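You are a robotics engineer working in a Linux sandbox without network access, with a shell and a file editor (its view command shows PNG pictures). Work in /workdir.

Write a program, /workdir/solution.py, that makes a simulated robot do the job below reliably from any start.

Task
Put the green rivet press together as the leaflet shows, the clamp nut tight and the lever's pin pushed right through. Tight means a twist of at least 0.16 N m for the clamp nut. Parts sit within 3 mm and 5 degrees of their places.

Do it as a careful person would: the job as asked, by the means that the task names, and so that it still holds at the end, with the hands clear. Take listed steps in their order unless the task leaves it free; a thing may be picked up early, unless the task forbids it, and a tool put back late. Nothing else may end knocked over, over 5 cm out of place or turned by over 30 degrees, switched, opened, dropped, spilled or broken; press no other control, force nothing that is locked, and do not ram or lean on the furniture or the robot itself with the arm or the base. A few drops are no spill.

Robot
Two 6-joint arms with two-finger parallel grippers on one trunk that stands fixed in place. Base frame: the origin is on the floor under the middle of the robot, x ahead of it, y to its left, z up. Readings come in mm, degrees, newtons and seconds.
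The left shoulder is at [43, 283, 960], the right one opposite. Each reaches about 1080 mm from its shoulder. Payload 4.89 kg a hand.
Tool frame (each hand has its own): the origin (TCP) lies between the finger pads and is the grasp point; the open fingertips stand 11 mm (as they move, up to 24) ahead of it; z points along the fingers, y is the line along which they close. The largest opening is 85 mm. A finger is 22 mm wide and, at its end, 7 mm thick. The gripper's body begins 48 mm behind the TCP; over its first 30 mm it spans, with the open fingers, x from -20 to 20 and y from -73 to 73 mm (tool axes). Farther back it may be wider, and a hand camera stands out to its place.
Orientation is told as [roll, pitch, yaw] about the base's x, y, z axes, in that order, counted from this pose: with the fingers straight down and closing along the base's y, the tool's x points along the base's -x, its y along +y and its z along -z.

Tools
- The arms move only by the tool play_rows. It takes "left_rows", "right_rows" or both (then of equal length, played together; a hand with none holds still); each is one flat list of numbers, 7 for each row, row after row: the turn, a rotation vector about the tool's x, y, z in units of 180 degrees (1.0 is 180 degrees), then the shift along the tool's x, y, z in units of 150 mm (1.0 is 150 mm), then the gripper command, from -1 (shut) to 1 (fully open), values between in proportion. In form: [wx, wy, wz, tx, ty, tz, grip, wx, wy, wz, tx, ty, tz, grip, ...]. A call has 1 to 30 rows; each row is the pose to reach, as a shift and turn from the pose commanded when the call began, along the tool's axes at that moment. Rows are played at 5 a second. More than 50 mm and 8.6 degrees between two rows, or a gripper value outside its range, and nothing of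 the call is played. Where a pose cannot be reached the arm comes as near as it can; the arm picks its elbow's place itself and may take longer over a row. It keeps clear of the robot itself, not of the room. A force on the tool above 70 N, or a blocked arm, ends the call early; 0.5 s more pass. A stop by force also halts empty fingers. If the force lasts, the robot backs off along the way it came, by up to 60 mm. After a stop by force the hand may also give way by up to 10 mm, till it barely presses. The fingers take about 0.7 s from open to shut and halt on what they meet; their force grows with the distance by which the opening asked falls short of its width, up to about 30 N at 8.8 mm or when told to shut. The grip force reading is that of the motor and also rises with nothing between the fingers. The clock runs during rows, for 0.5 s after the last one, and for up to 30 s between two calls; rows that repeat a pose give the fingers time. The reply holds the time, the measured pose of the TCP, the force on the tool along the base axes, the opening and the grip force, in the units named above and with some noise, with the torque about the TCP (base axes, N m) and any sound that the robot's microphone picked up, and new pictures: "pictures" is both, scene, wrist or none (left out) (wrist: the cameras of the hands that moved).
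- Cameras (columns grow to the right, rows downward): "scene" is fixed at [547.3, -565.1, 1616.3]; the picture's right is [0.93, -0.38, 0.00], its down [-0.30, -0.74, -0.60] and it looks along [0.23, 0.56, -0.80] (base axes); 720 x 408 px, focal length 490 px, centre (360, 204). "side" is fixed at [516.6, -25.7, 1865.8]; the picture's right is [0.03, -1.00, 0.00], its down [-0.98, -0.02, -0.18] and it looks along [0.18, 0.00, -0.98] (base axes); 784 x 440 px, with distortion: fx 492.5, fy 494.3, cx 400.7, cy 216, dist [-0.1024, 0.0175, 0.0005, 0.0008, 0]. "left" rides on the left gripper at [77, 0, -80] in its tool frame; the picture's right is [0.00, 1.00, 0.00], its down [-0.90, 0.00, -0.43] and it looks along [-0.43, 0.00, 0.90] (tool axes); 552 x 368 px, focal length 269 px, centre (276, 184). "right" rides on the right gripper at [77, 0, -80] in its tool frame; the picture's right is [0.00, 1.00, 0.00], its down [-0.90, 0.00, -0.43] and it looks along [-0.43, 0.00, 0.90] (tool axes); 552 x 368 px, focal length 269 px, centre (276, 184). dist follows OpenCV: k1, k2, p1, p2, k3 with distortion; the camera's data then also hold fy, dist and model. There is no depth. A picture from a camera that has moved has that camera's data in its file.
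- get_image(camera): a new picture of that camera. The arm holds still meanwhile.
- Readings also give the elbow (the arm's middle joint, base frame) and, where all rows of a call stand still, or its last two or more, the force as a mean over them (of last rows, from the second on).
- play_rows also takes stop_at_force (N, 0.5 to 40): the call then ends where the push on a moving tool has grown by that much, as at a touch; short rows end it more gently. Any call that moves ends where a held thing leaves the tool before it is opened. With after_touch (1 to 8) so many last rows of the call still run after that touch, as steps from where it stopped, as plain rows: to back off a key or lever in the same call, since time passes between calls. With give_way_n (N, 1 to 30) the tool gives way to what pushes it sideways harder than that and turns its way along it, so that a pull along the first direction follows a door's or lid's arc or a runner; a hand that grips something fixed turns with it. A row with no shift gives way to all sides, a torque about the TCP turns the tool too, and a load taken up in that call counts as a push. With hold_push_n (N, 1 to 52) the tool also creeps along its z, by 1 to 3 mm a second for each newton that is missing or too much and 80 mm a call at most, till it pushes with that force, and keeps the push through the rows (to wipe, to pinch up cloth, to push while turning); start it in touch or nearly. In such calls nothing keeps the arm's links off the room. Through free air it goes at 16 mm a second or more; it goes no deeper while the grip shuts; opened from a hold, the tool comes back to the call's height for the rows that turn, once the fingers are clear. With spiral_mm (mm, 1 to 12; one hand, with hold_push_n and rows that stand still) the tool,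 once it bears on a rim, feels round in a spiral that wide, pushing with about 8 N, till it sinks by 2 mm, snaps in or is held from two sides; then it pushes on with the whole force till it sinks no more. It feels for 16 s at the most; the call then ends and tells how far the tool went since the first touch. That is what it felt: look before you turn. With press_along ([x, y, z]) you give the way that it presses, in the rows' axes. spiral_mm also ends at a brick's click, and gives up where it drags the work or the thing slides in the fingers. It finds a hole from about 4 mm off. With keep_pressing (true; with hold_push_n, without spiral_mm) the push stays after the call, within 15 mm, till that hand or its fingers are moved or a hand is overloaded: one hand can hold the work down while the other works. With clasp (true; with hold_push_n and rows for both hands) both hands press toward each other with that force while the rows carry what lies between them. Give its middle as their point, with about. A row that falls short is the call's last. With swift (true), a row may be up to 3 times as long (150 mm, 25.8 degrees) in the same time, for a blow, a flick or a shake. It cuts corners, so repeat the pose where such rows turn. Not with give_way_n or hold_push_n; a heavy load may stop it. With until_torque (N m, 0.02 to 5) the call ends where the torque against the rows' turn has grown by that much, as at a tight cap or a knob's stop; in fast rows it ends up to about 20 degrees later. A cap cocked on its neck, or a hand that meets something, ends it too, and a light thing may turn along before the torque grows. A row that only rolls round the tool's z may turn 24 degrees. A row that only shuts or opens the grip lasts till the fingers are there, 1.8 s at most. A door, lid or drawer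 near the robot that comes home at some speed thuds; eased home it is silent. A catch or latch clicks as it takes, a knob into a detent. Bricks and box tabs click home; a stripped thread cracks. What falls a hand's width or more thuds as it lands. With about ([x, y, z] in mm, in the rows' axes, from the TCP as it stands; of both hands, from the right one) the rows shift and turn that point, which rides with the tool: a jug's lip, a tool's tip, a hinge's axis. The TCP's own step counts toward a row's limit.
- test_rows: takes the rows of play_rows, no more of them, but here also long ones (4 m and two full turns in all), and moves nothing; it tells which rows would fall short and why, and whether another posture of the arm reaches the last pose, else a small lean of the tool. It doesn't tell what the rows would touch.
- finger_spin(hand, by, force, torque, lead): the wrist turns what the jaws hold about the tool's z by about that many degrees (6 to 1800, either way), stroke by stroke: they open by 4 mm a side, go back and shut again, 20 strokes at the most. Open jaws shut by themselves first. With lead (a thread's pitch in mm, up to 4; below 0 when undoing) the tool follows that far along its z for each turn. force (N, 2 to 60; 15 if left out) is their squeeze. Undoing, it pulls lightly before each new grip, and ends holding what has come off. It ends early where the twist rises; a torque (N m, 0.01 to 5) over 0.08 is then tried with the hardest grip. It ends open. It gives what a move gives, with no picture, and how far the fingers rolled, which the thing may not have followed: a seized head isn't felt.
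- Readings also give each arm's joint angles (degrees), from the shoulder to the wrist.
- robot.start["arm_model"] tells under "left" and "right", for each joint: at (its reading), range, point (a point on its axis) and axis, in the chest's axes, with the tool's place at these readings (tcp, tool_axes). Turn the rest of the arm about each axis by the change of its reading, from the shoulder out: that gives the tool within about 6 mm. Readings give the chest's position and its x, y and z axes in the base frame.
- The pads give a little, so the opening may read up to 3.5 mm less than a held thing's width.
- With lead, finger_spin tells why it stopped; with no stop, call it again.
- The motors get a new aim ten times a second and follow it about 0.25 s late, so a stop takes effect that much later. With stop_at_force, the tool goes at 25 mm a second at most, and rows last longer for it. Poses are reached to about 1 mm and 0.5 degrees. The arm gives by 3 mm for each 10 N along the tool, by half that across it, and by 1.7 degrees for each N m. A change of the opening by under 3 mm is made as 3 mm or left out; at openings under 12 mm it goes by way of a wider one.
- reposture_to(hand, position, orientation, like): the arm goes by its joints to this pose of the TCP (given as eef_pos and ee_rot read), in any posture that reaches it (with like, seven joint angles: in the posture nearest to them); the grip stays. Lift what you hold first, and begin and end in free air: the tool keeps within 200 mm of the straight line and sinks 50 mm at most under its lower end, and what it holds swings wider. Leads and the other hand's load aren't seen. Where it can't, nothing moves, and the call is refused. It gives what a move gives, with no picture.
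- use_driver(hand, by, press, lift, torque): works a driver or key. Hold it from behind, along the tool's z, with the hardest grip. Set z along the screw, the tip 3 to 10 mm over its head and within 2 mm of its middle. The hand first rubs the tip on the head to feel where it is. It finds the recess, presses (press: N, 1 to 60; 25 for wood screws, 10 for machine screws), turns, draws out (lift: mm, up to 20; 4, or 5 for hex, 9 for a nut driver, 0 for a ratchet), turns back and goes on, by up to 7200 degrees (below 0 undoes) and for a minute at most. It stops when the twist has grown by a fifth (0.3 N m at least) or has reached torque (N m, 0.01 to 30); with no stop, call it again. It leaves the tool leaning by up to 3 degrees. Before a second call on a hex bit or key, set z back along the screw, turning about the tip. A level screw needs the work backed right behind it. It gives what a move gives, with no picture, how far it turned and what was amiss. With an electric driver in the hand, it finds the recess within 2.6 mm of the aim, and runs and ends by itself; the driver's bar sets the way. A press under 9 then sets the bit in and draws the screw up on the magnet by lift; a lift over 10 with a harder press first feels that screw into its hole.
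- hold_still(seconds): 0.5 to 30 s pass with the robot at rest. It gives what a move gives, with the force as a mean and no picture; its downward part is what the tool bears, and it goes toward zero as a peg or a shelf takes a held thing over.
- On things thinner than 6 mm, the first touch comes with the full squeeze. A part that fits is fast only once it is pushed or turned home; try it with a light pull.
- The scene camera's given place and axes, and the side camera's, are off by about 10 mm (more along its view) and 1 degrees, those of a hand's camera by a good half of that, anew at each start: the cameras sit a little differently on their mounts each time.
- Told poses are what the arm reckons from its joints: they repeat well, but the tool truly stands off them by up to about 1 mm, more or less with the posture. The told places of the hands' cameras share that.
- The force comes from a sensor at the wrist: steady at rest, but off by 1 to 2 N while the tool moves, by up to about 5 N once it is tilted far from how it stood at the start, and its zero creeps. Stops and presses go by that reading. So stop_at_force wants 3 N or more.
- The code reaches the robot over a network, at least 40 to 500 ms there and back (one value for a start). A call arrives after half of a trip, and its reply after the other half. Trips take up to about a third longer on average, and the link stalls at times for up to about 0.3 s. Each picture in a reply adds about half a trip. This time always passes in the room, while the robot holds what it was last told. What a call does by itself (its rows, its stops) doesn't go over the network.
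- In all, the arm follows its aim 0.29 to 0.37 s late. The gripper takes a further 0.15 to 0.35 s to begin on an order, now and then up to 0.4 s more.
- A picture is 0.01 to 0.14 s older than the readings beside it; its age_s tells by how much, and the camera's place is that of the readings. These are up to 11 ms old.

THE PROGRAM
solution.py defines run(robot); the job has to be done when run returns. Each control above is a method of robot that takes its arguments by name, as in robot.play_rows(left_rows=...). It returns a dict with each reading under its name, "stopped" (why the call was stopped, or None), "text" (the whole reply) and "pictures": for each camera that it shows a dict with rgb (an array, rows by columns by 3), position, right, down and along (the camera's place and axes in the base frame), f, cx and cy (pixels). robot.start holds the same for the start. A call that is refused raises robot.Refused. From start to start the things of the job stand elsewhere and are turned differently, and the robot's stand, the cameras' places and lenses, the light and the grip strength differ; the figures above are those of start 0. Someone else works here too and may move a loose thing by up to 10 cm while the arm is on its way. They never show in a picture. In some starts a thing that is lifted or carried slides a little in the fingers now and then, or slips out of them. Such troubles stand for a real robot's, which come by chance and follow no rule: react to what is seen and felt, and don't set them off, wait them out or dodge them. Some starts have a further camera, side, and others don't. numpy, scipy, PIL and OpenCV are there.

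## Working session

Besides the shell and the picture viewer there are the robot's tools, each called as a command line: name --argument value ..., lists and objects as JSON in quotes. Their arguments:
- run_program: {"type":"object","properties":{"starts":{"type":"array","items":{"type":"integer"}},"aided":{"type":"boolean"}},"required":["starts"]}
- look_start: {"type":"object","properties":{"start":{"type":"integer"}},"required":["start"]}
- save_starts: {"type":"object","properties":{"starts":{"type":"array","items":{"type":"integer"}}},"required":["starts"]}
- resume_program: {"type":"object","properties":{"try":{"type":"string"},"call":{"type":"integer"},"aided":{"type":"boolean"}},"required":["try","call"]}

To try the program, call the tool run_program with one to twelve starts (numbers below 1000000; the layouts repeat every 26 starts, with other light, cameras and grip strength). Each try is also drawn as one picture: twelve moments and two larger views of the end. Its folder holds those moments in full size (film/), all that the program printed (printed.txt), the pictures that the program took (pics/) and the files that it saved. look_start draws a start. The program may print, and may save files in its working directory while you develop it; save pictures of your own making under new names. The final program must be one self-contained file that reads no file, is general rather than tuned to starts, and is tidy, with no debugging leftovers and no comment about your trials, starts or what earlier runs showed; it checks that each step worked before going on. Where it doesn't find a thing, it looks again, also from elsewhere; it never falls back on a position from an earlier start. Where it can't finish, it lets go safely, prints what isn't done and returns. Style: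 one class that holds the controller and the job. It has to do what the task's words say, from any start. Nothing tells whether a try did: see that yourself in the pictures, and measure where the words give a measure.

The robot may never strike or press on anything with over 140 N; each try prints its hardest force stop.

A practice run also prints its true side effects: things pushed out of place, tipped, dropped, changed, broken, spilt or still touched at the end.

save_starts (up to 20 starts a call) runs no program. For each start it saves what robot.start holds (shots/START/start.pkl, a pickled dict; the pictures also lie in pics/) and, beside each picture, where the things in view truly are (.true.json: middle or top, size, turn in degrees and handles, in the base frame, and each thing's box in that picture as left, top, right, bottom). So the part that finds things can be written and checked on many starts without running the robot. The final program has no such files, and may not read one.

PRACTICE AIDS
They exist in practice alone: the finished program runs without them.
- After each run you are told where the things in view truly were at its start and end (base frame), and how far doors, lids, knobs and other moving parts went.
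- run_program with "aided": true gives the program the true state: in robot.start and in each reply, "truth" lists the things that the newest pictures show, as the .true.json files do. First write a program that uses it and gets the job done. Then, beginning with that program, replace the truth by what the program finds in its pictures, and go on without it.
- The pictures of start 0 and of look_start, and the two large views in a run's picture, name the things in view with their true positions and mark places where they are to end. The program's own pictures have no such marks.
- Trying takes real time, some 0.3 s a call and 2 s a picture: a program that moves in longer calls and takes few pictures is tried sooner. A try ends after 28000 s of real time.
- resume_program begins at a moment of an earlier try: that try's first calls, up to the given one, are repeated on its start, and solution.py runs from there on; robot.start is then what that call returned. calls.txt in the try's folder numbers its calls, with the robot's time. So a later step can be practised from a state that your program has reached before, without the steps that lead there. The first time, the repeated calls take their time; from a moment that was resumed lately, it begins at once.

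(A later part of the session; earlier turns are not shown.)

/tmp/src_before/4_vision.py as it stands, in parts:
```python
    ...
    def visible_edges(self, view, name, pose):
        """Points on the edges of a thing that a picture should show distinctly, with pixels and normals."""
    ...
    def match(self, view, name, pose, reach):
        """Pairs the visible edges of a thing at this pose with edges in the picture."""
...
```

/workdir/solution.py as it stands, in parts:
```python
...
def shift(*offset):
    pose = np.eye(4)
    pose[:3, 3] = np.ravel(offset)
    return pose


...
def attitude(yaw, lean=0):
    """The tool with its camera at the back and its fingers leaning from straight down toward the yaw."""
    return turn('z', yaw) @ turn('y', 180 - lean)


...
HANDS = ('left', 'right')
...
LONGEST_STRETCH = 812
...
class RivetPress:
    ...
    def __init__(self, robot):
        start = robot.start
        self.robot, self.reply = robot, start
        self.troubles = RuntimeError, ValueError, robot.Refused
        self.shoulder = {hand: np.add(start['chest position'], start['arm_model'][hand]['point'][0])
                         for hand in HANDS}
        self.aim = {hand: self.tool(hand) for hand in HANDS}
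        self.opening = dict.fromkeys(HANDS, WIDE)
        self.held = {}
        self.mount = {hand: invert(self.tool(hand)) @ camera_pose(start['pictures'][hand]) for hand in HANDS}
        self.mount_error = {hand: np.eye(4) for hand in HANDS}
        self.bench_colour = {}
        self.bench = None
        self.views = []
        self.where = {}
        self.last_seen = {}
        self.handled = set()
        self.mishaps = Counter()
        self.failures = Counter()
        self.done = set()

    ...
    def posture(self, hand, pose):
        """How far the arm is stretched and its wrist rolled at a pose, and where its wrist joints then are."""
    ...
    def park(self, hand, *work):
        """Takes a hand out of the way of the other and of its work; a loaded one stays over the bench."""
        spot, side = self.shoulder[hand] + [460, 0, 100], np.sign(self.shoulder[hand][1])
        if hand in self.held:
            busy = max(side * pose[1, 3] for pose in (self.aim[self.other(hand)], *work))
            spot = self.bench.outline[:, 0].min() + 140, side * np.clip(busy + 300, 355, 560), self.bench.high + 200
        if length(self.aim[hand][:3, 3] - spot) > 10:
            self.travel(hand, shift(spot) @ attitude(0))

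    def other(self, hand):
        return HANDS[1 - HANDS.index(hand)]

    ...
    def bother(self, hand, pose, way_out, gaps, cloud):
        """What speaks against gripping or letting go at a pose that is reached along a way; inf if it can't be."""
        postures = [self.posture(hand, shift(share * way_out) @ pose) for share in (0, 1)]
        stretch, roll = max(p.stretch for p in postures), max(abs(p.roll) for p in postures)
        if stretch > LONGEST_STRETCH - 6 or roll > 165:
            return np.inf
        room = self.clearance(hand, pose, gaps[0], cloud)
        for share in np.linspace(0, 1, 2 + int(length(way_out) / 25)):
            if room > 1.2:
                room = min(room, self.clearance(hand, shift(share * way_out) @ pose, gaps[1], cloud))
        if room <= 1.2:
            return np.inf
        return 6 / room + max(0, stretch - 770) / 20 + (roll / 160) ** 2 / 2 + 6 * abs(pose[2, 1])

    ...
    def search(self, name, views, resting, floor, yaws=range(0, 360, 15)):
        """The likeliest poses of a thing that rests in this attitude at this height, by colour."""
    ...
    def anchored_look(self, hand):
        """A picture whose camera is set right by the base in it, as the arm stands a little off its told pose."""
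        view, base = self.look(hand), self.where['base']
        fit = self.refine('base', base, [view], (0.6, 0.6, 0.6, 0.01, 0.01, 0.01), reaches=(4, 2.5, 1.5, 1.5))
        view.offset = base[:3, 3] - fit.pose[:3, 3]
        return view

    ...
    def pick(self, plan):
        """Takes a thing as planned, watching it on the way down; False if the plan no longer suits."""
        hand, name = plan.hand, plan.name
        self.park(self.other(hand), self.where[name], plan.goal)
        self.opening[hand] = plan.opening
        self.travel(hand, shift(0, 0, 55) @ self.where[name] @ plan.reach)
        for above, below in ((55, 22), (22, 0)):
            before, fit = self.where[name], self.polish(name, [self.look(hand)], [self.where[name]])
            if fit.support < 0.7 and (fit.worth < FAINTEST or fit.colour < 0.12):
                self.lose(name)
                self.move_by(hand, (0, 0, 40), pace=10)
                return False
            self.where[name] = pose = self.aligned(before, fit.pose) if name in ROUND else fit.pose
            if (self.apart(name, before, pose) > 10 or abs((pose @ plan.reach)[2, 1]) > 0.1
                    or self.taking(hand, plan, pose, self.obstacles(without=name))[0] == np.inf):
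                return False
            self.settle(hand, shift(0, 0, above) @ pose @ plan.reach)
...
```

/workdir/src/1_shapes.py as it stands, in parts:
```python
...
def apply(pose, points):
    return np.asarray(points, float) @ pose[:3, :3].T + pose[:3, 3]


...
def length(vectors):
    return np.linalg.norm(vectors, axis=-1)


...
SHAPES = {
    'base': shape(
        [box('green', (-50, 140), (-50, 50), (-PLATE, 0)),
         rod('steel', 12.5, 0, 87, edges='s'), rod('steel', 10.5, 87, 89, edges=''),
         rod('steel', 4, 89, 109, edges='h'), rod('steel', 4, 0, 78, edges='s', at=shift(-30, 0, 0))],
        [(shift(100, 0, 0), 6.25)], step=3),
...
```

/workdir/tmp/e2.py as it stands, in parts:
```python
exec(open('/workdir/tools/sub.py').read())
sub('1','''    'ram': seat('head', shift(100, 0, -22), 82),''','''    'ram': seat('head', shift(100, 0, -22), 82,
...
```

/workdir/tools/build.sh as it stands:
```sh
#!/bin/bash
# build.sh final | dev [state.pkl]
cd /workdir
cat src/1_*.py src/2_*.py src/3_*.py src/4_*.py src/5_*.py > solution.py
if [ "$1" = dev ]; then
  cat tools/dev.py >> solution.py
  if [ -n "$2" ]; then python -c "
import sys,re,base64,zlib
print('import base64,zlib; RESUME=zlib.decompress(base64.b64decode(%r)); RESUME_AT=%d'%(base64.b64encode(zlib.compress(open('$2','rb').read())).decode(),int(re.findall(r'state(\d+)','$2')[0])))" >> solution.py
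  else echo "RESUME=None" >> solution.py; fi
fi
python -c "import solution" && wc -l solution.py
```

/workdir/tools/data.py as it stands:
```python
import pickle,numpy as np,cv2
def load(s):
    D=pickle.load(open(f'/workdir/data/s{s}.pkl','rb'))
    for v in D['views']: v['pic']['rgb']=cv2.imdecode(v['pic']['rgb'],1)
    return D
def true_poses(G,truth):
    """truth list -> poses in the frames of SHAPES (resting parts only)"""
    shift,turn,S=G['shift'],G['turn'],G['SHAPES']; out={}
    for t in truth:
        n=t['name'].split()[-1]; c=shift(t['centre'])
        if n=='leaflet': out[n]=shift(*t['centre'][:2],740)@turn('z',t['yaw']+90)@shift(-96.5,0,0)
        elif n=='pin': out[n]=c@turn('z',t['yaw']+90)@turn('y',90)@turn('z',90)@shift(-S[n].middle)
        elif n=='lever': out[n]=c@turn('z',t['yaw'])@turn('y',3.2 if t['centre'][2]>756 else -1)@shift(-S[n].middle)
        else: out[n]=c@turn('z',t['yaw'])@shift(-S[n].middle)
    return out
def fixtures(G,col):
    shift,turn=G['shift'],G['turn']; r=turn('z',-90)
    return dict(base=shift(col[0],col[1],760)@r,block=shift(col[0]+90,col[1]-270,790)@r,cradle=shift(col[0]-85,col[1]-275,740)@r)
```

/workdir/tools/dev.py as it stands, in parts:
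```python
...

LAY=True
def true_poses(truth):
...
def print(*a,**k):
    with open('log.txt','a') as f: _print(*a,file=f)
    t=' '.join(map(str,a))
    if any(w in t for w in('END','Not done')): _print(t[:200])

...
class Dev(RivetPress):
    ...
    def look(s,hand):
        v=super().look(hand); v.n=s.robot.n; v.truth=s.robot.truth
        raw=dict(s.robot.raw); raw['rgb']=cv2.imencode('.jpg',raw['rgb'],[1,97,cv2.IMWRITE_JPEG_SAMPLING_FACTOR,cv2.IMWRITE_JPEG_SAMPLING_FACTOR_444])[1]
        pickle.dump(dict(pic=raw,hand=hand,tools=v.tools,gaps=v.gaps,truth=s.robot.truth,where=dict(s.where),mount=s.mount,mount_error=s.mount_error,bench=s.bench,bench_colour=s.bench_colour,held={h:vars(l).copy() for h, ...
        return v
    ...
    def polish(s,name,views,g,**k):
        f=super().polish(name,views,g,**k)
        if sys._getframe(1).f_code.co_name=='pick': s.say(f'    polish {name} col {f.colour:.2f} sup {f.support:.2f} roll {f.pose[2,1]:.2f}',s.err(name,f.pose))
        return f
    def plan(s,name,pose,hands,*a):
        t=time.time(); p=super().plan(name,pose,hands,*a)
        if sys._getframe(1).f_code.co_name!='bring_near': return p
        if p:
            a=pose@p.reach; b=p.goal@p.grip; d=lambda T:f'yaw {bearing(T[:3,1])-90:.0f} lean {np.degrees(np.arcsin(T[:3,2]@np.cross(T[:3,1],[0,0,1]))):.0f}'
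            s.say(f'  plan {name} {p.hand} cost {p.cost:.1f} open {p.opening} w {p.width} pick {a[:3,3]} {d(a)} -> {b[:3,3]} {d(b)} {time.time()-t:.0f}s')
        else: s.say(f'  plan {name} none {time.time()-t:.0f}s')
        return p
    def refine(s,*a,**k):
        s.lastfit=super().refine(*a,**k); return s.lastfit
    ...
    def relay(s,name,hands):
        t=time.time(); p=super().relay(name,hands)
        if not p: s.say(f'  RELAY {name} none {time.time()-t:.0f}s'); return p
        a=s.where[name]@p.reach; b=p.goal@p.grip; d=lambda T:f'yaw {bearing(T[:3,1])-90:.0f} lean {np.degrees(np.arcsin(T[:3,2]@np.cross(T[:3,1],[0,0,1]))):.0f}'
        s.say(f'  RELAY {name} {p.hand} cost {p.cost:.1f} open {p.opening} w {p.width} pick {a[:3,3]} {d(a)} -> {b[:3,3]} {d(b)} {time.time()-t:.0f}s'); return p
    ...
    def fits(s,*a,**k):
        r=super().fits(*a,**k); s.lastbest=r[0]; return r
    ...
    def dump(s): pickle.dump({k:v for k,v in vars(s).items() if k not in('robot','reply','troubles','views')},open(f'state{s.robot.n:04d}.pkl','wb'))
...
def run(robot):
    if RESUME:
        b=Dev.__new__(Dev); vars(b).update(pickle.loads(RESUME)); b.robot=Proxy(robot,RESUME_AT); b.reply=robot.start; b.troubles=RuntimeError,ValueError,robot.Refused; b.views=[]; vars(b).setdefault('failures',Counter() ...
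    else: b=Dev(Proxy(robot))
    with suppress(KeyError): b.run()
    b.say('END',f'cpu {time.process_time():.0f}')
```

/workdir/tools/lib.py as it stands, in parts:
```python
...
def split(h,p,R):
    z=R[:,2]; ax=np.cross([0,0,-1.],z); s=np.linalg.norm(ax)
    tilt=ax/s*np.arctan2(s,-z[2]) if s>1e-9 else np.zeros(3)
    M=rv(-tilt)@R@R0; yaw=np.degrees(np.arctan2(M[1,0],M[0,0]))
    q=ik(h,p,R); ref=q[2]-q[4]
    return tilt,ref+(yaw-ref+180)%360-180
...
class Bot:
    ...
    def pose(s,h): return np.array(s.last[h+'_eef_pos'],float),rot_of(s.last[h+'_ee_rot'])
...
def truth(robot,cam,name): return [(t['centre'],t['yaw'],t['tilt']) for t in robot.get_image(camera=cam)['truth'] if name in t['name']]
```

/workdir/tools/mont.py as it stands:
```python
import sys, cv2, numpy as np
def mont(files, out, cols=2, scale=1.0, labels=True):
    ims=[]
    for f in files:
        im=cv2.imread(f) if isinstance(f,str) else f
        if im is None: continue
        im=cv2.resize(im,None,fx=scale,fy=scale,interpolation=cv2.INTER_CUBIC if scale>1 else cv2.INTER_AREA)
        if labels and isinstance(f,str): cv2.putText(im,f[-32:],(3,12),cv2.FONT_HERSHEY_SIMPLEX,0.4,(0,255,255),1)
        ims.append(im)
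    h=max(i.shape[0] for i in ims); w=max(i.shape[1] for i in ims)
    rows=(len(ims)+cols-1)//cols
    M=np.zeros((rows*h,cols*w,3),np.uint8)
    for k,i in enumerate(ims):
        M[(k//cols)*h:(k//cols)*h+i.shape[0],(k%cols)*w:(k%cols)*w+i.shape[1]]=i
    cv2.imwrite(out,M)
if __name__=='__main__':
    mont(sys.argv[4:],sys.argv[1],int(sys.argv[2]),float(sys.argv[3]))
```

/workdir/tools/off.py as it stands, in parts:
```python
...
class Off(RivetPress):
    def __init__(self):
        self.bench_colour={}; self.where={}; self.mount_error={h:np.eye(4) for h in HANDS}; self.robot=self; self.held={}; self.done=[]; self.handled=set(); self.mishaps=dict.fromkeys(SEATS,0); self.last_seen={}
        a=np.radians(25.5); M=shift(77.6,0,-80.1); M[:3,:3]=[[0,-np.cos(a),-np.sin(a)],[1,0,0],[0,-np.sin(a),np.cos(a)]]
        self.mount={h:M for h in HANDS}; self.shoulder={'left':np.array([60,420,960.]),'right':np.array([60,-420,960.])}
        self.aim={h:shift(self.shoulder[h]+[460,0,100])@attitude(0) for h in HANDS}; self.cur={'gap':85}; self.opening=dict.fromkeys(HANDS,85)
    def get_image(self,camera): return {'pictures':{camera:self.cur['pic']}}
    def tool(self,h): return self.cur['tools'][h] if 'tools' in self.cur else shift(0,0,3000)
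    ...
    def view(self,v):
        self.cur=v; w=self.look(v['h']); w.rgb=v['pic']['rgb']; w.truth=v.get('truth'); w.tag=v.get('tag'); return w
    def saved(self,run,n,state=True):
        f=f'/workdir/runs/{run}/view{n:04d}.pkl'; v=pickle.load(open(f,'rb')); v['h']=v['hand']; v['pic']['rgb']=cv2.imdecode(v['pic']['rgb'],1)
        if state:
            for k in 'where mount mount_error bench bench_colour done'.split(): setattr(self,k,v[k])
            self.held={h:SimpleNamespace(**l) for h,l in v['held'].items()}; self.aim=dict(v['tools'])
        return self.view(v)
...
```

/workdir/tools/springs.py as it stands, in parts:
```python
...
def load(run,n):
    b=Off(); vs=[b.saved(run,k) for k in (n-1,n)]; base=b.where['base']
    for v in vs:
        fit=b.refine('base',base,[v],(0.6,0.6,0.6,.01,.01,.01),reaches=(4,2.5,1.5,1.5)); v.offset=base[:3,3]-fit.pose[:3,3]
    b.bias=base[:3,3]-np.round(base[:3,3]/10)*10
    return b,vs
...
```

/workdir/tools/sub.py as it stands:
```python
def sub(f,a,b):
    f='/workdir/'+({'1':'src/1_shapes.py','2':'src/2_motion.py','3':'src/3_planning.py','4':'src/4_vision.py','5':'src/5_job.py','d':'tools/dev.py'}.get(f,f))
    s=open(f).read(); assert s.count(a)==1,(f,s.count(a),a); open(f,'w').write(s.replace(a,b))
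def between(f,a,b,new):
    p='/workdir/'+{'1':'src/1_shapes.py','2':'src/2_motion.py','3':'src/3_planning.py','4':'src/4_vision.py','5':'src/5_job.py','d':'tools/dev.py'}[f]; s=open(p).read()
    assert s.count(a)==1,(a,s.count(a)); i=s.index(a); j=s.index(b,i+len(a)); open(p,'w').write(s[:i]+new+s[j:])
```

```bash
cd /workdir && export OMP_NUM_THREADS=1 OPENBLAS_NUM_THREADS=1 && cat > /tmp/t3.py <<'E'
exec(open('/workdir/tools/off.py').read())
import re,os
out=[]
logs=sorted(glob.glob('/workdir/runs/04[3-9]*/log.txt')+glob.glob('/workdir/runs/050*/log.txt'))[int(sys.argv[1])::2]
for f in logs[::-1]:
    run=f.split('/')[-2]; prev=(None,-99)
    for line in open(f):
        m=re.match(r'\[(\d+) \d+s\]\s+polish (\w+) .*true',line)
        if not m: continue
        n,name=int(m[1]),m[2]; second=prev[0]==name and n-prev[1]<6; prev=(name,n)
        if not os.path.exists(f'/workdir/runs/{run}/view{n:04d}.pkl') or run=='050_start20' and n>360: continue
        b=Off(); v=b.saved(run,n)
        if name not in b.where or name not in v.truth: continue
        before=b.where[name]; t=np.array(v.truth[name]['centre']); mid=SHAPES[name].middle
        fit=b.polish(name,[v],[before])
        st=b.fits(name,[v],[before],(1,1,.3,5 if name=='lever' else .2,.2,1))[0]
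        e=lambda P: length((apply(P,mid)-t)[:2])
        out.append((run,n,name,second,e(before),e(fit.pose),e(st.pose),fit.support,st.support,fit.worth,st.worth))
    pickle.dump(out,open(f'/tmp/pick{sys.argv[1]}.pkl','wb'))
E
(timeout 560 python /tmp/t3.py 0 > /tmp/o0.txt 2>&1 &); timeout 560 python /tmp/t3.py 1; sleep 3; cat /tmp/o0.txt; ls -la /tmp/pick*.pkl
```

```text
-rw-r--r-- 1 agent agent 64287 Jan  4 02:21 /tmp/pick0.pkl
-rw-r--r-- 1 agent agent 66445 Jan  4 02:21 /tmp/pick1.pkl
```

```bash
cd /workdir && export OMP_NUM_THREADS=1 OPENBLAS_NUM_THREADS=1 && cat > /tmp/t4.py <<'E'
import pickle,numpy as np
np.set_printoptions(precision=2,suppress=True)
R=pickle.load(open('/tmp/pick0.pkl','rb'))+pickle.load(open('/tmp/pick1.pkl','rb'))
print(len(R))
A=np.array([r[4:] for r in R]); sec=np.array([r[3] for r in R])
for tol in (-1,0,0.03,0.06,0.1):
    e=np.where(A[:,4]>A[:,3]-tol,A[:,2],A[:,1])
    for m,l in ((~sec,'first'),(sec,'second')): print(tol,l,m.sum(),'mean',e[m].mean().round(2),'>1.5',(e[m]>1.5).sum(),'>2.5',(e[m]>2.5).sum(),'>5',(e[m]>5).sum())
for r in R:
    if max(r[5],r[6])>2.5: print(r[:4],np.array(r[4:]))
E
python /tmp/t4.py; cat > /tmp/t5.py <<'E'
exec(open('/workdir/tools/off.py').read())
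import re
allo=[]
for f in sorted(glob.glob('/workdir/runs/04[3-9]*/log.txt')+glob.glob('/workdir/runs/050*/log.txt')):
    run=f.split('/')[-2]; step=''
    for line in open(f):
        if 'STEP' in line: step=line.split()[4]
        m=re.match(r'\[(\d+) \d+s\]\s+anchor (\w+) \[(.*)\]',line)
        if not m: continue
        o=np.array(m[3].split(),float); allo.append(length(o))
        if length(o)>1.7:
            b=Off(); v=b.saved(run,int(m[1])); fit=b.refine('base',b.where['base'],[v],(0.6,0.6,0.6,.01,.01,.01),reaches=(4,2.5,1.5,1.5))
            print(run,m[1],m[2],step,o,round(fit.support,2),len(b.visible_edges(v,'base',b.where['base']).points))
print(len(allo),np.percentile(allo,[50,90,95,99]))
E
python /tmp/t5.py | tail -50
```

```text
902
-1 first 452 mean 1.71 >1.5 72 >2.5 27 >5 17
-1 second 450 mean 2.09 >1.5 87 >2.5 41 >5 25
0 first 452 mean 1.69 >1.5 69 >2.5 25 >5 16
0 second 450 mean 1.97 >1.5 80 >2.5 35 >5 20
0.03 first 452 mean 1.69 >1.5 70 >2.5 25 >5 15
0.03 second 450 mean 1.95 >1.5 78 >2.5 34 >5 20
0.06 first 452 mean 1.67 >1.5 65 >2.5 24 >5 14
0.06 second 450 mean 1.93 >1.5 76 >2.5 33 >5 20
0.1 first 452 mean 1.69 >1.5 66 >2.5 25 >5 15
0.1 second 450 mean 1.92 >1.5 76 >2.5 32 >5 20
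('050_start63', 105, 'die', False) [ 0.53 20.21  0.53  0.14  0.    0.    0.  ]
('050_start63', 279, 'guard', False) [5.1  0.73 3.71 0.79 0.37 0.49 0.09]
('050_start63', 561, 'spring', False) [0.84 1.07 2.51 0.7  0.55 0.23 0.13]
('050_start63', 588, 'spring', False) [1.   3.5  2.2  0.67 0.7  0.37 0.4 ]
('050_start63', 592, 'spring', True) [3.49 4.43 4.46 0.78 0.68 0.41 0.32]
('050_start63', 825, 'lever', True) [ 1.19 14.56  1.43  0.71  0.77  0.38  0.3 ]
('050_start63', 831, 'lever', False) [14.73  0.96 14.78  0.75  0.63  0.29  0.18]
('050_start63', 846, 'lever', True) [13.05  1.15 13.02  0.72  0.6   0.27  0.16]
('050_start63', 854, 'lever', True) [ 1.09 13.17  1.33  0.65  0.73  0.29  0.27]
('050_start63', 860, 'lever', False) [13.02  1.28 13.01  0.77  0.68  0.3   0.21]
('050_start63', 878, 'lever', False) [15.94  0.87 15.98  0.7   0.57  0.24  0.14]
('050_start63', 886, 'lever', True) [ 0.93 17.71  0.88  0.61  0.74  0.27  0.26]
('050_start55', 190, 'guard', False) [6.4  0.28 6.16 0.55 0.15 0.27 0.01]
('050_start55', 246, 'guard', False) [15.03  0.37 14.88  0.77  0.14  0.45  0.01]
('050_start55', 555, 'spring', False) [84.76 69.53 84.49  0.26  0.01  0.01  0.  ]
('050_start55', 606, 'spring', True) [1.05 3.43 2.1  0.7  0.72 0.33 0.36]
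('049_start63', 357, 'spring', True) [0.16 2.95 0.44 0.74 0.57 0.41 0.23]
('047_start62', 120, 'die', False) [115.46 124.39 115.46   0.     0.     0.     0.  ]
('047_start62', 731, 'ram', False) [4.84 1.55 4.27 0.82 0.3  0.28 0.04]
('047_start60', 123, 'die', True) [1.69 3.73 2.95 0.78 0.78 0.35 0.35]
('046_start59', 229, 'guard', False) [4.24 0.93 3.36 0.82 0.22 0.45 0.03]
('046_start59', 499, 'spring', True) [57.32 55.02 57.37  0.04  0.01  0.    0.  ]
('046_start55', 120, 'die', True) [1.69 3.08 2.55 0.66 0.65 0.29 0.28]
('046_start55', 187, 'die', False) [5.   0.56 3.86 0.7  0.46 0.24 0.08]
('046_start55', 602, 'spring', True) [58.93 81.27 57.99  0.26  0.07  0.01  0.  ]
('045_start57', 685, 'ram', False) [2.   1.66 3.34 0.45 0.44 0.13 0.12]
('045_start55', 119, 'die', True) [1.81 2.68 2.38 0.66 0.65 0.29 0.29]
('045_start55', 605, 'ram', False) [3.77 4.41 1.21 0.69 0.42 0.27 0.09]
('045_start55', 608, 'ram', True) [ 4.45 24.77  4.45  0.37  0.    0.01  0.  ]
('045_start55', 673, 'ram', True) [ 1.89 25.42  1.89  0.4   0.    0.02  0.  ]
('045_start55', 719, 'ram', False) [2.27 3.38 2.64 0.45 0.46 0.1  0.11]
('045_start55', 770, 'ram', False) [3.91 4.33 1.78 0.64 0.36 0.21 0.06]
('045_start55', 775, 'ram', True) [ 4.28 27.71  4.28  0.27  0.    0.01  0.  ]
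('045_start55', 794, 'ram', False) [3.44 5.25 1.09 0.52 0.28 0.12 0.04]
('045_start55', 797, 'ram', True) [ 5.26 26.13  5.26  0.36  0.    0.01  0.  ]
('045_start55', 836, 'ram', False) [3.73 5.71 1.53 0.49 0.26 0.1  0.03]
('045_start55', 839, 'ram', True) [ 5.72 26.16  5.72  0.34  0.    0.01  0.  ]
('045_start55', 901, 'ram', False) [2.94 8.43 0.99 0.46 0.43 0.08 0.1 ]
('045_start55', 905, 'ram', True) [5.41 8.22 5.56 0.53 0.11 0.06 0.  ]
('045_start55', 963, 'ram', False) [3.55 2.73 1.19 0.69 0.46 0.26 0.11]
('045_start55', 966, 'ram', True) [ 2.77 25.73  2.77  0.36  0.    0.01  0.  ]
('045_start55', 1009, 'ram', False) [2.15 4.36 0.68 0.65 0.39 0.19 0.08]
('045_start55', 1013, 'ram', True) [4.37 7.1  4.49 0.6  0.11 0.08 0.  ]
('045_start55', 1065, 'ram', False) [3.6  2.71 1.55 0.64 0.37 0.22 0.07]
('045_start55', 1068, 'ram', True) [ 2.68 25.53  2.68  0.37  0.    0.01  0.  ]
('045_start55', 1124, 'ram', True) [ 1.81 25.57  1.81  0.35  0.    0.01  0.  ]
('045_start55', 1139, 'ram', True) [ 1.66 26.04  1.66  0.34  0.    0.01  0.  ]
('045_start55', 1203, 'ram', True) [ 0.94 25.9   0.94  0.36  0.    0.01  0.  ]
('045_start55', 1244, 'ram', False) [3.48 5.61 1.77 0.63 0.23 0.18 0.03]
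('045_start55', 1247, 'ram', True) [5.56 7.18 5.56 0.27 0.   0.01 0.  ]
('045_start55', 1296, 'ram', False) [2.1  5.67 1.12 0.58 0.47 0.15 0.12]
('045_start55', 1345, 'ram', False) [ 3.11 10.61  0.96  0.46  0.19  0.07  0.02]
('045_start55', 1431, 'ram', False) [2.92 6.04 1.71 0.61 0.35 0.17 0.07]
('045_start55', 1434, 'ram', True) [2.61 6.5  2.11 0.47 0.47 0.07 0.1 ]
('045_start55', 1481, 'ram', False) [3.28 6.73 1.6  0.39 0.42 0.07 0.09]
('045_start55', 1529, 'ram', False) [3.22 2.59 2.71 0.61 0.37 0.19 0.06]
('045_start55', 1533, 'ram', True) [ 4.32 15.7   5.01  0.4   0.35  0.05  0.06]
('045_start55', 1580, 'ram', False) [3.07 6.79 1.24 0.56 0.31 0.14 0.05]
('045_start55', 1583, 'ram', True) [6.83 8.22 7.48 0.43 0.44 0.05 0.05]
('045_start53', 369, 'nut', True) [1.25 3.   0.99 0.45 0.41 0.06 0.05]
('045_start53', 392, 'nut', True) [1.33 3.51 1.09 0.43 0.3  0.05 0.03]
('045_start53', 436, 'nut', True) [1.38 2.59 1.17 0.44 0.32 0.06 0.03]
('045_start53', 456, 'nut', True) [1.14 3.13 1.   0.44 0.42 0.05 0.06]
('045_start53', 687, 'spring', False) [3.2  8.95 2.77 0.65 0.64 0.34 0.34]
('045_start53', 690, 'spring', True) [ 8.97 14.78 10.69  0.58  0.43  0.28  0.15]
('045_start53', 771, 'spring', False) [ 1.24 10.08  1.84  0.77  0.46  0.5   0.18]
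('045_start53', 774, 'spring', True) [10.12  9.52  9.57  0.66  0.66  0.36  0.37]
('045_start53', 778, 'spring', True) [ 9.52 11.75 11.21  0.59  0.41  0.28  0.14]
('044_start26', 267, 'head', False) [44.   25.07 41.42  0.13  0.11  0.01  0.  ]
('050_start20', 323, 'nut', False) [9.   1.06 8.73 0.5  0.08 0.15 0.  ]
('050_start20', 326, 'nut', True) [1.25 3.97 1.01 0.44 0.31 0.07 0.04]
('047_start61', 190, 'guard', False) [7.07 0.7  6.13 0.77 0.15 0.48 0.01]
('047_start59', 712, 'ram', False) [3.1  4.24 4.27 0.45 0.44 0.11 0.11]
('047_start59', 715, 'ram', True) [4.22 4.13 4.03 0.43 0.43 0.09 0.09]
('046_start54', 87, 'die', False) [1.37 2.94 2.46 0.85 0.85 0.3  0.3 ]
('046_start54', 90, 'die', True) [2.95 1.93 2.69 0.75 0.72 0.27 0.25]
('046_start54', 119, 'die', True) [2.44 3.63 3.19 0.73 0.73 0.39 0.39]
('046_start54', 186, 'guard', False) [ 9.85  0.55 10.42  0.81  0.12  0.57  0.  ]
('046_start54', 695, 'ram', False) [ 3.07 11.22  2.16  0.48  0.35  0.09  0.06]
('046_start54', 751, 'pin', False) [5.   0.97 3.9  0.78 0.26 0.2  0.01]
('045_start56', 111, 'die', True) [1.69 3.1  2.58 0.74 0.73 0.29 0.28]
('045_start56', 464, 'spring', True) [2.11 4.8  2.67 0.69 0.68 0.33 0.33]
('045_start56', 628, 'ram', True) [0.67 5.48 0.69 0.49 0.64 0.07 0.11]
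('045_start52', 204, 'guard', False) [15.    0.84 14.58  0.8   0.06  0.36  0.  ]
('045_start52', 229, 'collar', False) [72.51 45.56 72.5   0.15  0.02  0.    0.  ]
('045_start52', 656, 'ram', True) [0.87 2.81 1.84 0.66 0.58 0.18 0.14]
045_start53 915 left ram [1.1 0.3 1.4] 0.58 113
045_start53 918 left ram [1.1 0.4 1.5] 0.59 114
045_start53 924 left ram [1.2 0.3 1.4] 0.55 111
050_start63 945 right lever [-1.9  0.   0.5] 0.13 76
050_start63 948 right lever [-2.2 -0.   0.5] 0.26 76
1428 [0.4 0.9 1.1 1.4]
```

```bash
cd /workdir && export OMP_NUM_THREADS=1 OPENBLAS_NUM_THREADS=1 && python - <<'E'
exec(open('/workdir/tools/sub.py').read())
sub('5',"""        view.offset = base[:3, 3] - fit.pose[:3, 3]
""","""        if fit.support > 0.35:
            view.offset = base[:3, 3] - fit.pose[:3, 3]
""")
sub('5',"""            before, fit = self.where[name], self.polish(name, [self.look(hand)], [self.where[name]])
""","""            before, views = self.where[name], [self.look(hand)]
            unmoved = self.fits(name, views, [before], (1, 1, 0.3, 0.2, 0.2, 1))[0]
            fit = max(self.polish(name, views, [before]), unmoved, key=lambda fit: fit.support)
""")
sub('2',"""        self.aim = {hand: self.tool(hand) for hand in HANDS}
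        self.opening""","""        self.parking = {hand: self.shoulder[hand] + [460, 0, 100] for hand in HANDS}
        self.aim = {hand: self.tool(hand) for hand in HANDS}
        self.opening""")
sub('2',"spot, side = self.shoulder[hand] + [460, 0, 100], np.sign","spot, side = self.parking[hand], np.sign")
sub('3',"""        if stretch > LONGEST_STRETCH - 6 or roll > 165:
""","""        berth = length((postures[1].joints - self.parking[self.other(hand)])[:, :2]).min()
        if stretch > LONGEST_STRETCH - 6 or roll > 165 or berth < 165:
""")
s=open('/workdir/tools/off.py').read()
s=s.replace("        self.aim={h:shift(self.shoulder[h]","        self.parking={h:self.shoulder[h]+[460,0,100] for h in HANDS}\n        self.aim={h:shift(self.shoulder[h]",1)
open('/workdir/tools/off.py','w').write(s)
s=open('/workdir/tools/dev.py').read()
s=s.replace("vars(b).setdefault('failures',Counter());","vars(b).setdefault('failures',Counter()); b.parking={h:b.shoulder[h]+[460,0,100] for h in HANDS};")
open('/workdir/tools/dev.py','w').write(s)
E
tools/build.sh final; awk 'length>120' solution.py
cat > /tmp/t6.py <<'E'
exec(open('/workdir/tools/off.py').read())
import re
for n in (825,841,854,872,886):
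    b=Off(); v=b.saved('050_start63',n); before=b.where['lever']; t=np.array(v.truth['lever']['centre'])
    a=b.polish('lever',[v],[before]); u=b.fits('lever',[v],[before],(1,1,.3,.2,.2,1))[0]
    print(n,[(round(f.support,2),apply(f.pose,SHAPES['lever'].middle)-t) for f in (a,u)])
b=Off(); vars(b).update(pickle.load(open('/workdir/runs/050_start55/state0748.pkl','rb')))
p=b.plan('ram',b.where['ram'],HANDS) or b.relay('ram',HANDS); T=b.where['ram']@p.reach
print(p.hand,p.final,p.cost,T[:3,3],T[:3,2],b.posture(p.hand,T).joints)
# would any plan of earlier runs now be refused?
low=[]
for f in sorted(glob.glob('/workdir/runs/0[345][0-9]*/log.txt')):
    for line in open(f):
        m=re.search(r'(plan|RELAY) (\w+) (left|right) .* pick \[(.*?)\] yaw (\S+) lean (\S+) -> \[(.*?)\] yaw (\S+) lean (\S+)',line)
        if not m: continue
        for k in (4,7):
            T=shift(np.array(m[k].split(),float))@attitude(float(m[k+1]),float(m[k+2]))
            d=length((b.posture(m[3],T).joints-b.parking[b.other(m[3])])[:,:2]).min()
            if d<175: low.append((f.split('/')[-2],m[2],m[3],k,round(d)))
print(sorted(set(low)))
# anchors
res=[]
for f in sorted(glob.glob('/workdir/runs/04[39]*/log.txt')):
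    run=f.split('/')[-2]
    for line in open(f):
        if 'STEP' in line: step=line.split()[4]
        m=re.match(r'\[(\d+) \d+s\]\s+anchor (\w+) \[(.*)\]',line)
        if m:
            b=Off(); v=b.saved(run,int(m[1])); fit=b.refine('base',b.where['base'],[v],(0.6,0.6,0.6,.01,.01,.01),reaches=(4,2.5,1.5,1.5))
            res.append((step,m[2],fit.support,length(np.array(m[3].split(),float))))
for k in sorted({r[:2] for r in res}):
    A=np.array([r[2:] for r in res if r[:2]==k]); lo=A[:,0]<=.35
    print(k,len(A),'median sup %.2f'%np.median(A[:,0]),'low',lo.sum(),'their offsets up to',A[lo,1].max(initial=0).round(1))
E
python /tmp/t6.py
```

```text
1634 solution.py
825 [(np.float64(0.71), array([-0.6, 14.5, -0.9])), (np.float64(0.77), array([-0.6,  1.3, -0.9]))]
841 [(np.float64(0.71), array([-0.5,  0.9, -0.9])), (np.float64(0.71), array([-0.5,  1. , -1. ]))]
854 [(np.float64(0.65), array([-0.6, 13.2, -1.1])), (np.float64(0.67), array([-0.4,  1.2, -1.2]))]
872 [(np.float64(0.75), array([-0.5,  0.5, -0.8])), (np.float64(0.74), array([-0.4,  0.6, -0.9]))]
886 [(np.float64(0.61), array([-0.5, 17.7, -0.7])), (np.float64(0.74), array([-0.4,  0.8, -0.7]))]
right False 1.4454108711538454 [ 700.6 -300.3  772.5] [ 0.2 -0.  -1. ] [[ 658.7 -296.6 1010.8]
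 [ 560.2 -294.8  993.5]
 [ 557.9 -421.8  993.5]]
[('050_start55', 'guard', 'right', 4, 161), ('050_start55', 'ram', 'left', 4, 136), ('050_start55', 'ram', 'left', 4, 141), ('050_start63', 'guard', 'right', 7, 159)]
('collar', 'left') 33 median sup 0.78 low 0 their offsets up to 0.0
('collar', 'right') 9 median sup 0.71 low 0 their offsets up to 0.0
('cpu', 'left') 20 median sup 0.48 low 1 their offsets up to 0.9
('cpu', 'right') 2 median sup 0.48 low 0 their offsets up to 0.0
('die', 'right') 40 median sup 0.77 low 0 their offsets up to 0.0
('guard', 'left') 36 median sup 0.70 low 0 their offsets up to 0.0
('guard', 'right') 3 median sup 0.68 low 0 their offsets up to 0.0
('head', 'left') 43 median sup 0.57 low 3 their offsets up to 0.2
('head', 'right') 3 median sup 0.74 low 0 their offsets up to 0.0
('lever', 'left') 102 median sup 0.64 low 28 their offsets up to 0.7
('lever', 'right') 88 median sup 0.65 low 1 their offsets up to 0.1
('nut', 'left') 35 median sup 0.61 low 0 their offsets up to 0.0
('ram', 'left') 4 median sup 0.56 low 0 their offsets up to 0.0
('ram', 'right') 35 median sup 0.72 low 0 their offsets up to 0.0
('spring', 'left') 30 median sup 0.69 low 0 their offsets up to 0.0
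('spring', 'right') 41 median sup 0.73 low 0 their offsets up to 0.0
```

```bash
cd /workdir && python - <<'E'
exec(open('/workdir/tools/sub.py').read())
sub('5',"""        if fit.support > 0.35:
            view.offset = base[:3, 3] - fit.pose[:3, 3]
""","""        offset = base[:3, 3] - fit.pose[:3, 3]
        if fit.support > 0.35 or length(offset) < 1:
            view.offset = offset
""")
sub('3',"berth < 165","berth < 160")
E
sed -i 's/^LAY=True/LAY=False/' tools/dev.py; tools/build.sh final; awk 'length>120' solution.py | wc -l; grep -c -E "truth|pickle|Proxy" solution.py; diff solution_048.py solution.py
```

```text
1635 solution.py
0
0
408c408,409
<     'spring': seat('head', shift(100, 0, 30), 3, search=[(3.2, 0), (0, 0), *polygon(1.6, 6), (-3.2, 0), (0, 0)]),
---
>     'spring': seat('head', shift(100, 0, 30), 3,
>                    search=[(3.2, 0), (0, 0), *polygon(1.6, 6), (0, 0), *polygon(3.2, 8), (0, 0)]),
469a471
>         self.parking = {hand: self.shoulder[hand] + [460, 0, 100] for hand in HANDS}
584c586
<         spot, side = self.shoulder[hand] + [460, 0, 100], np.sign(self.shoulder[hand][1])
---
>         spot, side = self.parking[hand], np.sign(self.shoulder[hand][1])
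628c630,631
<         if stretch > LONGEST_STRETCH - 6 or roll > 165:
---
>         berth = length((postures[1].joints - self.parking[self.other(hand)])[:, :2]).min()
>         if stretch > LONGEST_STRETCH - 6 or roll > 165 or berth < 160:
665c668
<         own = apply(invert(grasp.reach), SHAPES[grasp.name].cloud)
---
>         own = apply(invert(grasp.grip), SHAPES[grasp.name].cloud)
709,720d711
<     def free_spots(self, name, near):
<         """Points on the bench with room all round for a thing and a hand, the nearest to a point first."""
<         spots = np.mgrid[400:1200:30, -600:600:30, 1:2].reshape(3, -1).T
<         spots = spots[distance([self.bench], spots * [1, 1, 0] + [0, 0, 300]) < -45 - SHAPES[name].span / 2, :2]
<         room = cKDTree(self.obstacles(without=name)[:, :2]).query(spots)[0] - SHAPES[name].span
<         order = np.argsort(length(spots - near[:2]) + 8 * np.maximum(0, 50 - room))
<         chosen = []
<         for spot in spots[order][room[order] > 15]:
<             if all(length(spot - other) > 70 for other in chosen):
<                 chosen.append(spot)
<         return chosen[:6]
< 
724a716,729
>     def free_spots(self, name, resting, yaw, near):
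>         """Points on the bench with room all round for a thing that rests so, the nearest to a point first."""
>         spots = np.mgrid[400:1200:30, -600:600:30].reshape(2, -1).T
>         footprint = apply(self.on_bench(name, resting, (0, 0), yaw), SHAPES[name].cloud)[:, :2]
>         covered = spots[:, None] + np.unique(footprint.round(-1), axis=0)
>         inward = ((self.bench.outline - covered[:, :, None]) * self.bench.normals).sum(-1).min((1, 2))
>         room = np.minimum(cKDTree(self.obstacles(without=name)[:, :2]).query(covered)[0].min(1), inward - 20)
>         order = np.argsort(length(spots - near) + 8 * np.maximum(0, 60 - room))
>         chosen = []
>         for spot in spots[order][room[order] > 25]:
>             if all(length(spot - other) > 90 for other in chosen):
>                 chosen.append(spot)
>         return chosen[:7]
> 
726,738c731,747
<         """A plan to shift a part on the bench, best to where one of the hands gets it to its place; or None."""
<         goal, takings, makeshift = self.places(name)[0][0], {}, None
<         spots = self.free_spots(name, goal[:3, 3] * [0.8, 0.5, 0])
<         for (resting, _), spot in product(STOPS[name], spots):
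<             upright = name in ROUND and resting[2, 2] > 0.9
<             heading = bearing(goal[:3, 0]) if name not in ROUND else 90
<             for yaw in [0] if upright else heading + np.array([0, 45, -45, 90, -90, 180]):
<                 stop = self.on_bench(name, resting, spot, yaw)
<                 stops = np.array([stop @ turn('z', angle) for angle in range(0, 360, 30 if name in ROUND else 360)])
<                 first = self.plan(name, self.where[name], self.free_hands(), stops, takings)
<                 if first and self.plan(name, first.goal, hands):
<                     return first
<                 makeshift = makeshift or first
---
>         """A plan to shift a part on the bench, or None.
> 
>         It goes to where one of the hands gets it to its place or, failing that, to where it can be righted."""
>         goal, proper, free = self.places(name)[0][0], STOPS[name][0][0], self.free_hands()
>         near = 0.8 * goal[0, 3], goal[1, 3] / 2 + np.mean([self.shoulder[hand][1] for hand in hands]) / 4
>         yaws = (90 if name in ROUND else bearing(goal[:3, 0])) + np.array([0, 45, -45, 90, -90, 180])
>         twirls = np.array([turn('z', angle) for angle in range(0, 360, 30 if name in ROUND else 360)])
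>         takings, makeshift = {}, None
>         for resting, _ in STOPS[name]:
>             for yaw in [0] if name in ROUND and resting[2, 2] > 0.9 else yaws:
>                 for spot in self.free_spots(name, resting, yaw, near):
>                     stops, righted = (self.on_bench(name, way, spot, yaw) @ twirls for way in (resting, proper))
>                     first = self.plan(name, self.where[name], free, stops, takings)
>                     if first and (self.plan(name, first.goal, hands)
>                                   or (resting is not proper and self.plan(name, first.goal, free, righted))):
>                         return first
>                     makeshift = makeshift or first
1162c1171,1173
<         view.offset = base[:3, 3] - fit.pose[:3, 3]
---
>         offset = base[:3, 3] - fit.pose[:3, 3]
>         if fit.support > 0.35 or length(offset) < 1:
>             view.offset = offset
1200c1211,1213
<             before, fit = self.where[name], self.polish(name, [self.look(hand)], [self.where[name]])
---
>             before, views = self.where[name], [self.look(hand)]
>             unmoved = self.fits(name, views, [before], (1, 1, 0.3, 0.2, 0.2, 1))[0]
>             fit = max(self.polish(name, views, [before]), unmoved, key=lambda fit: fit.support)
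```

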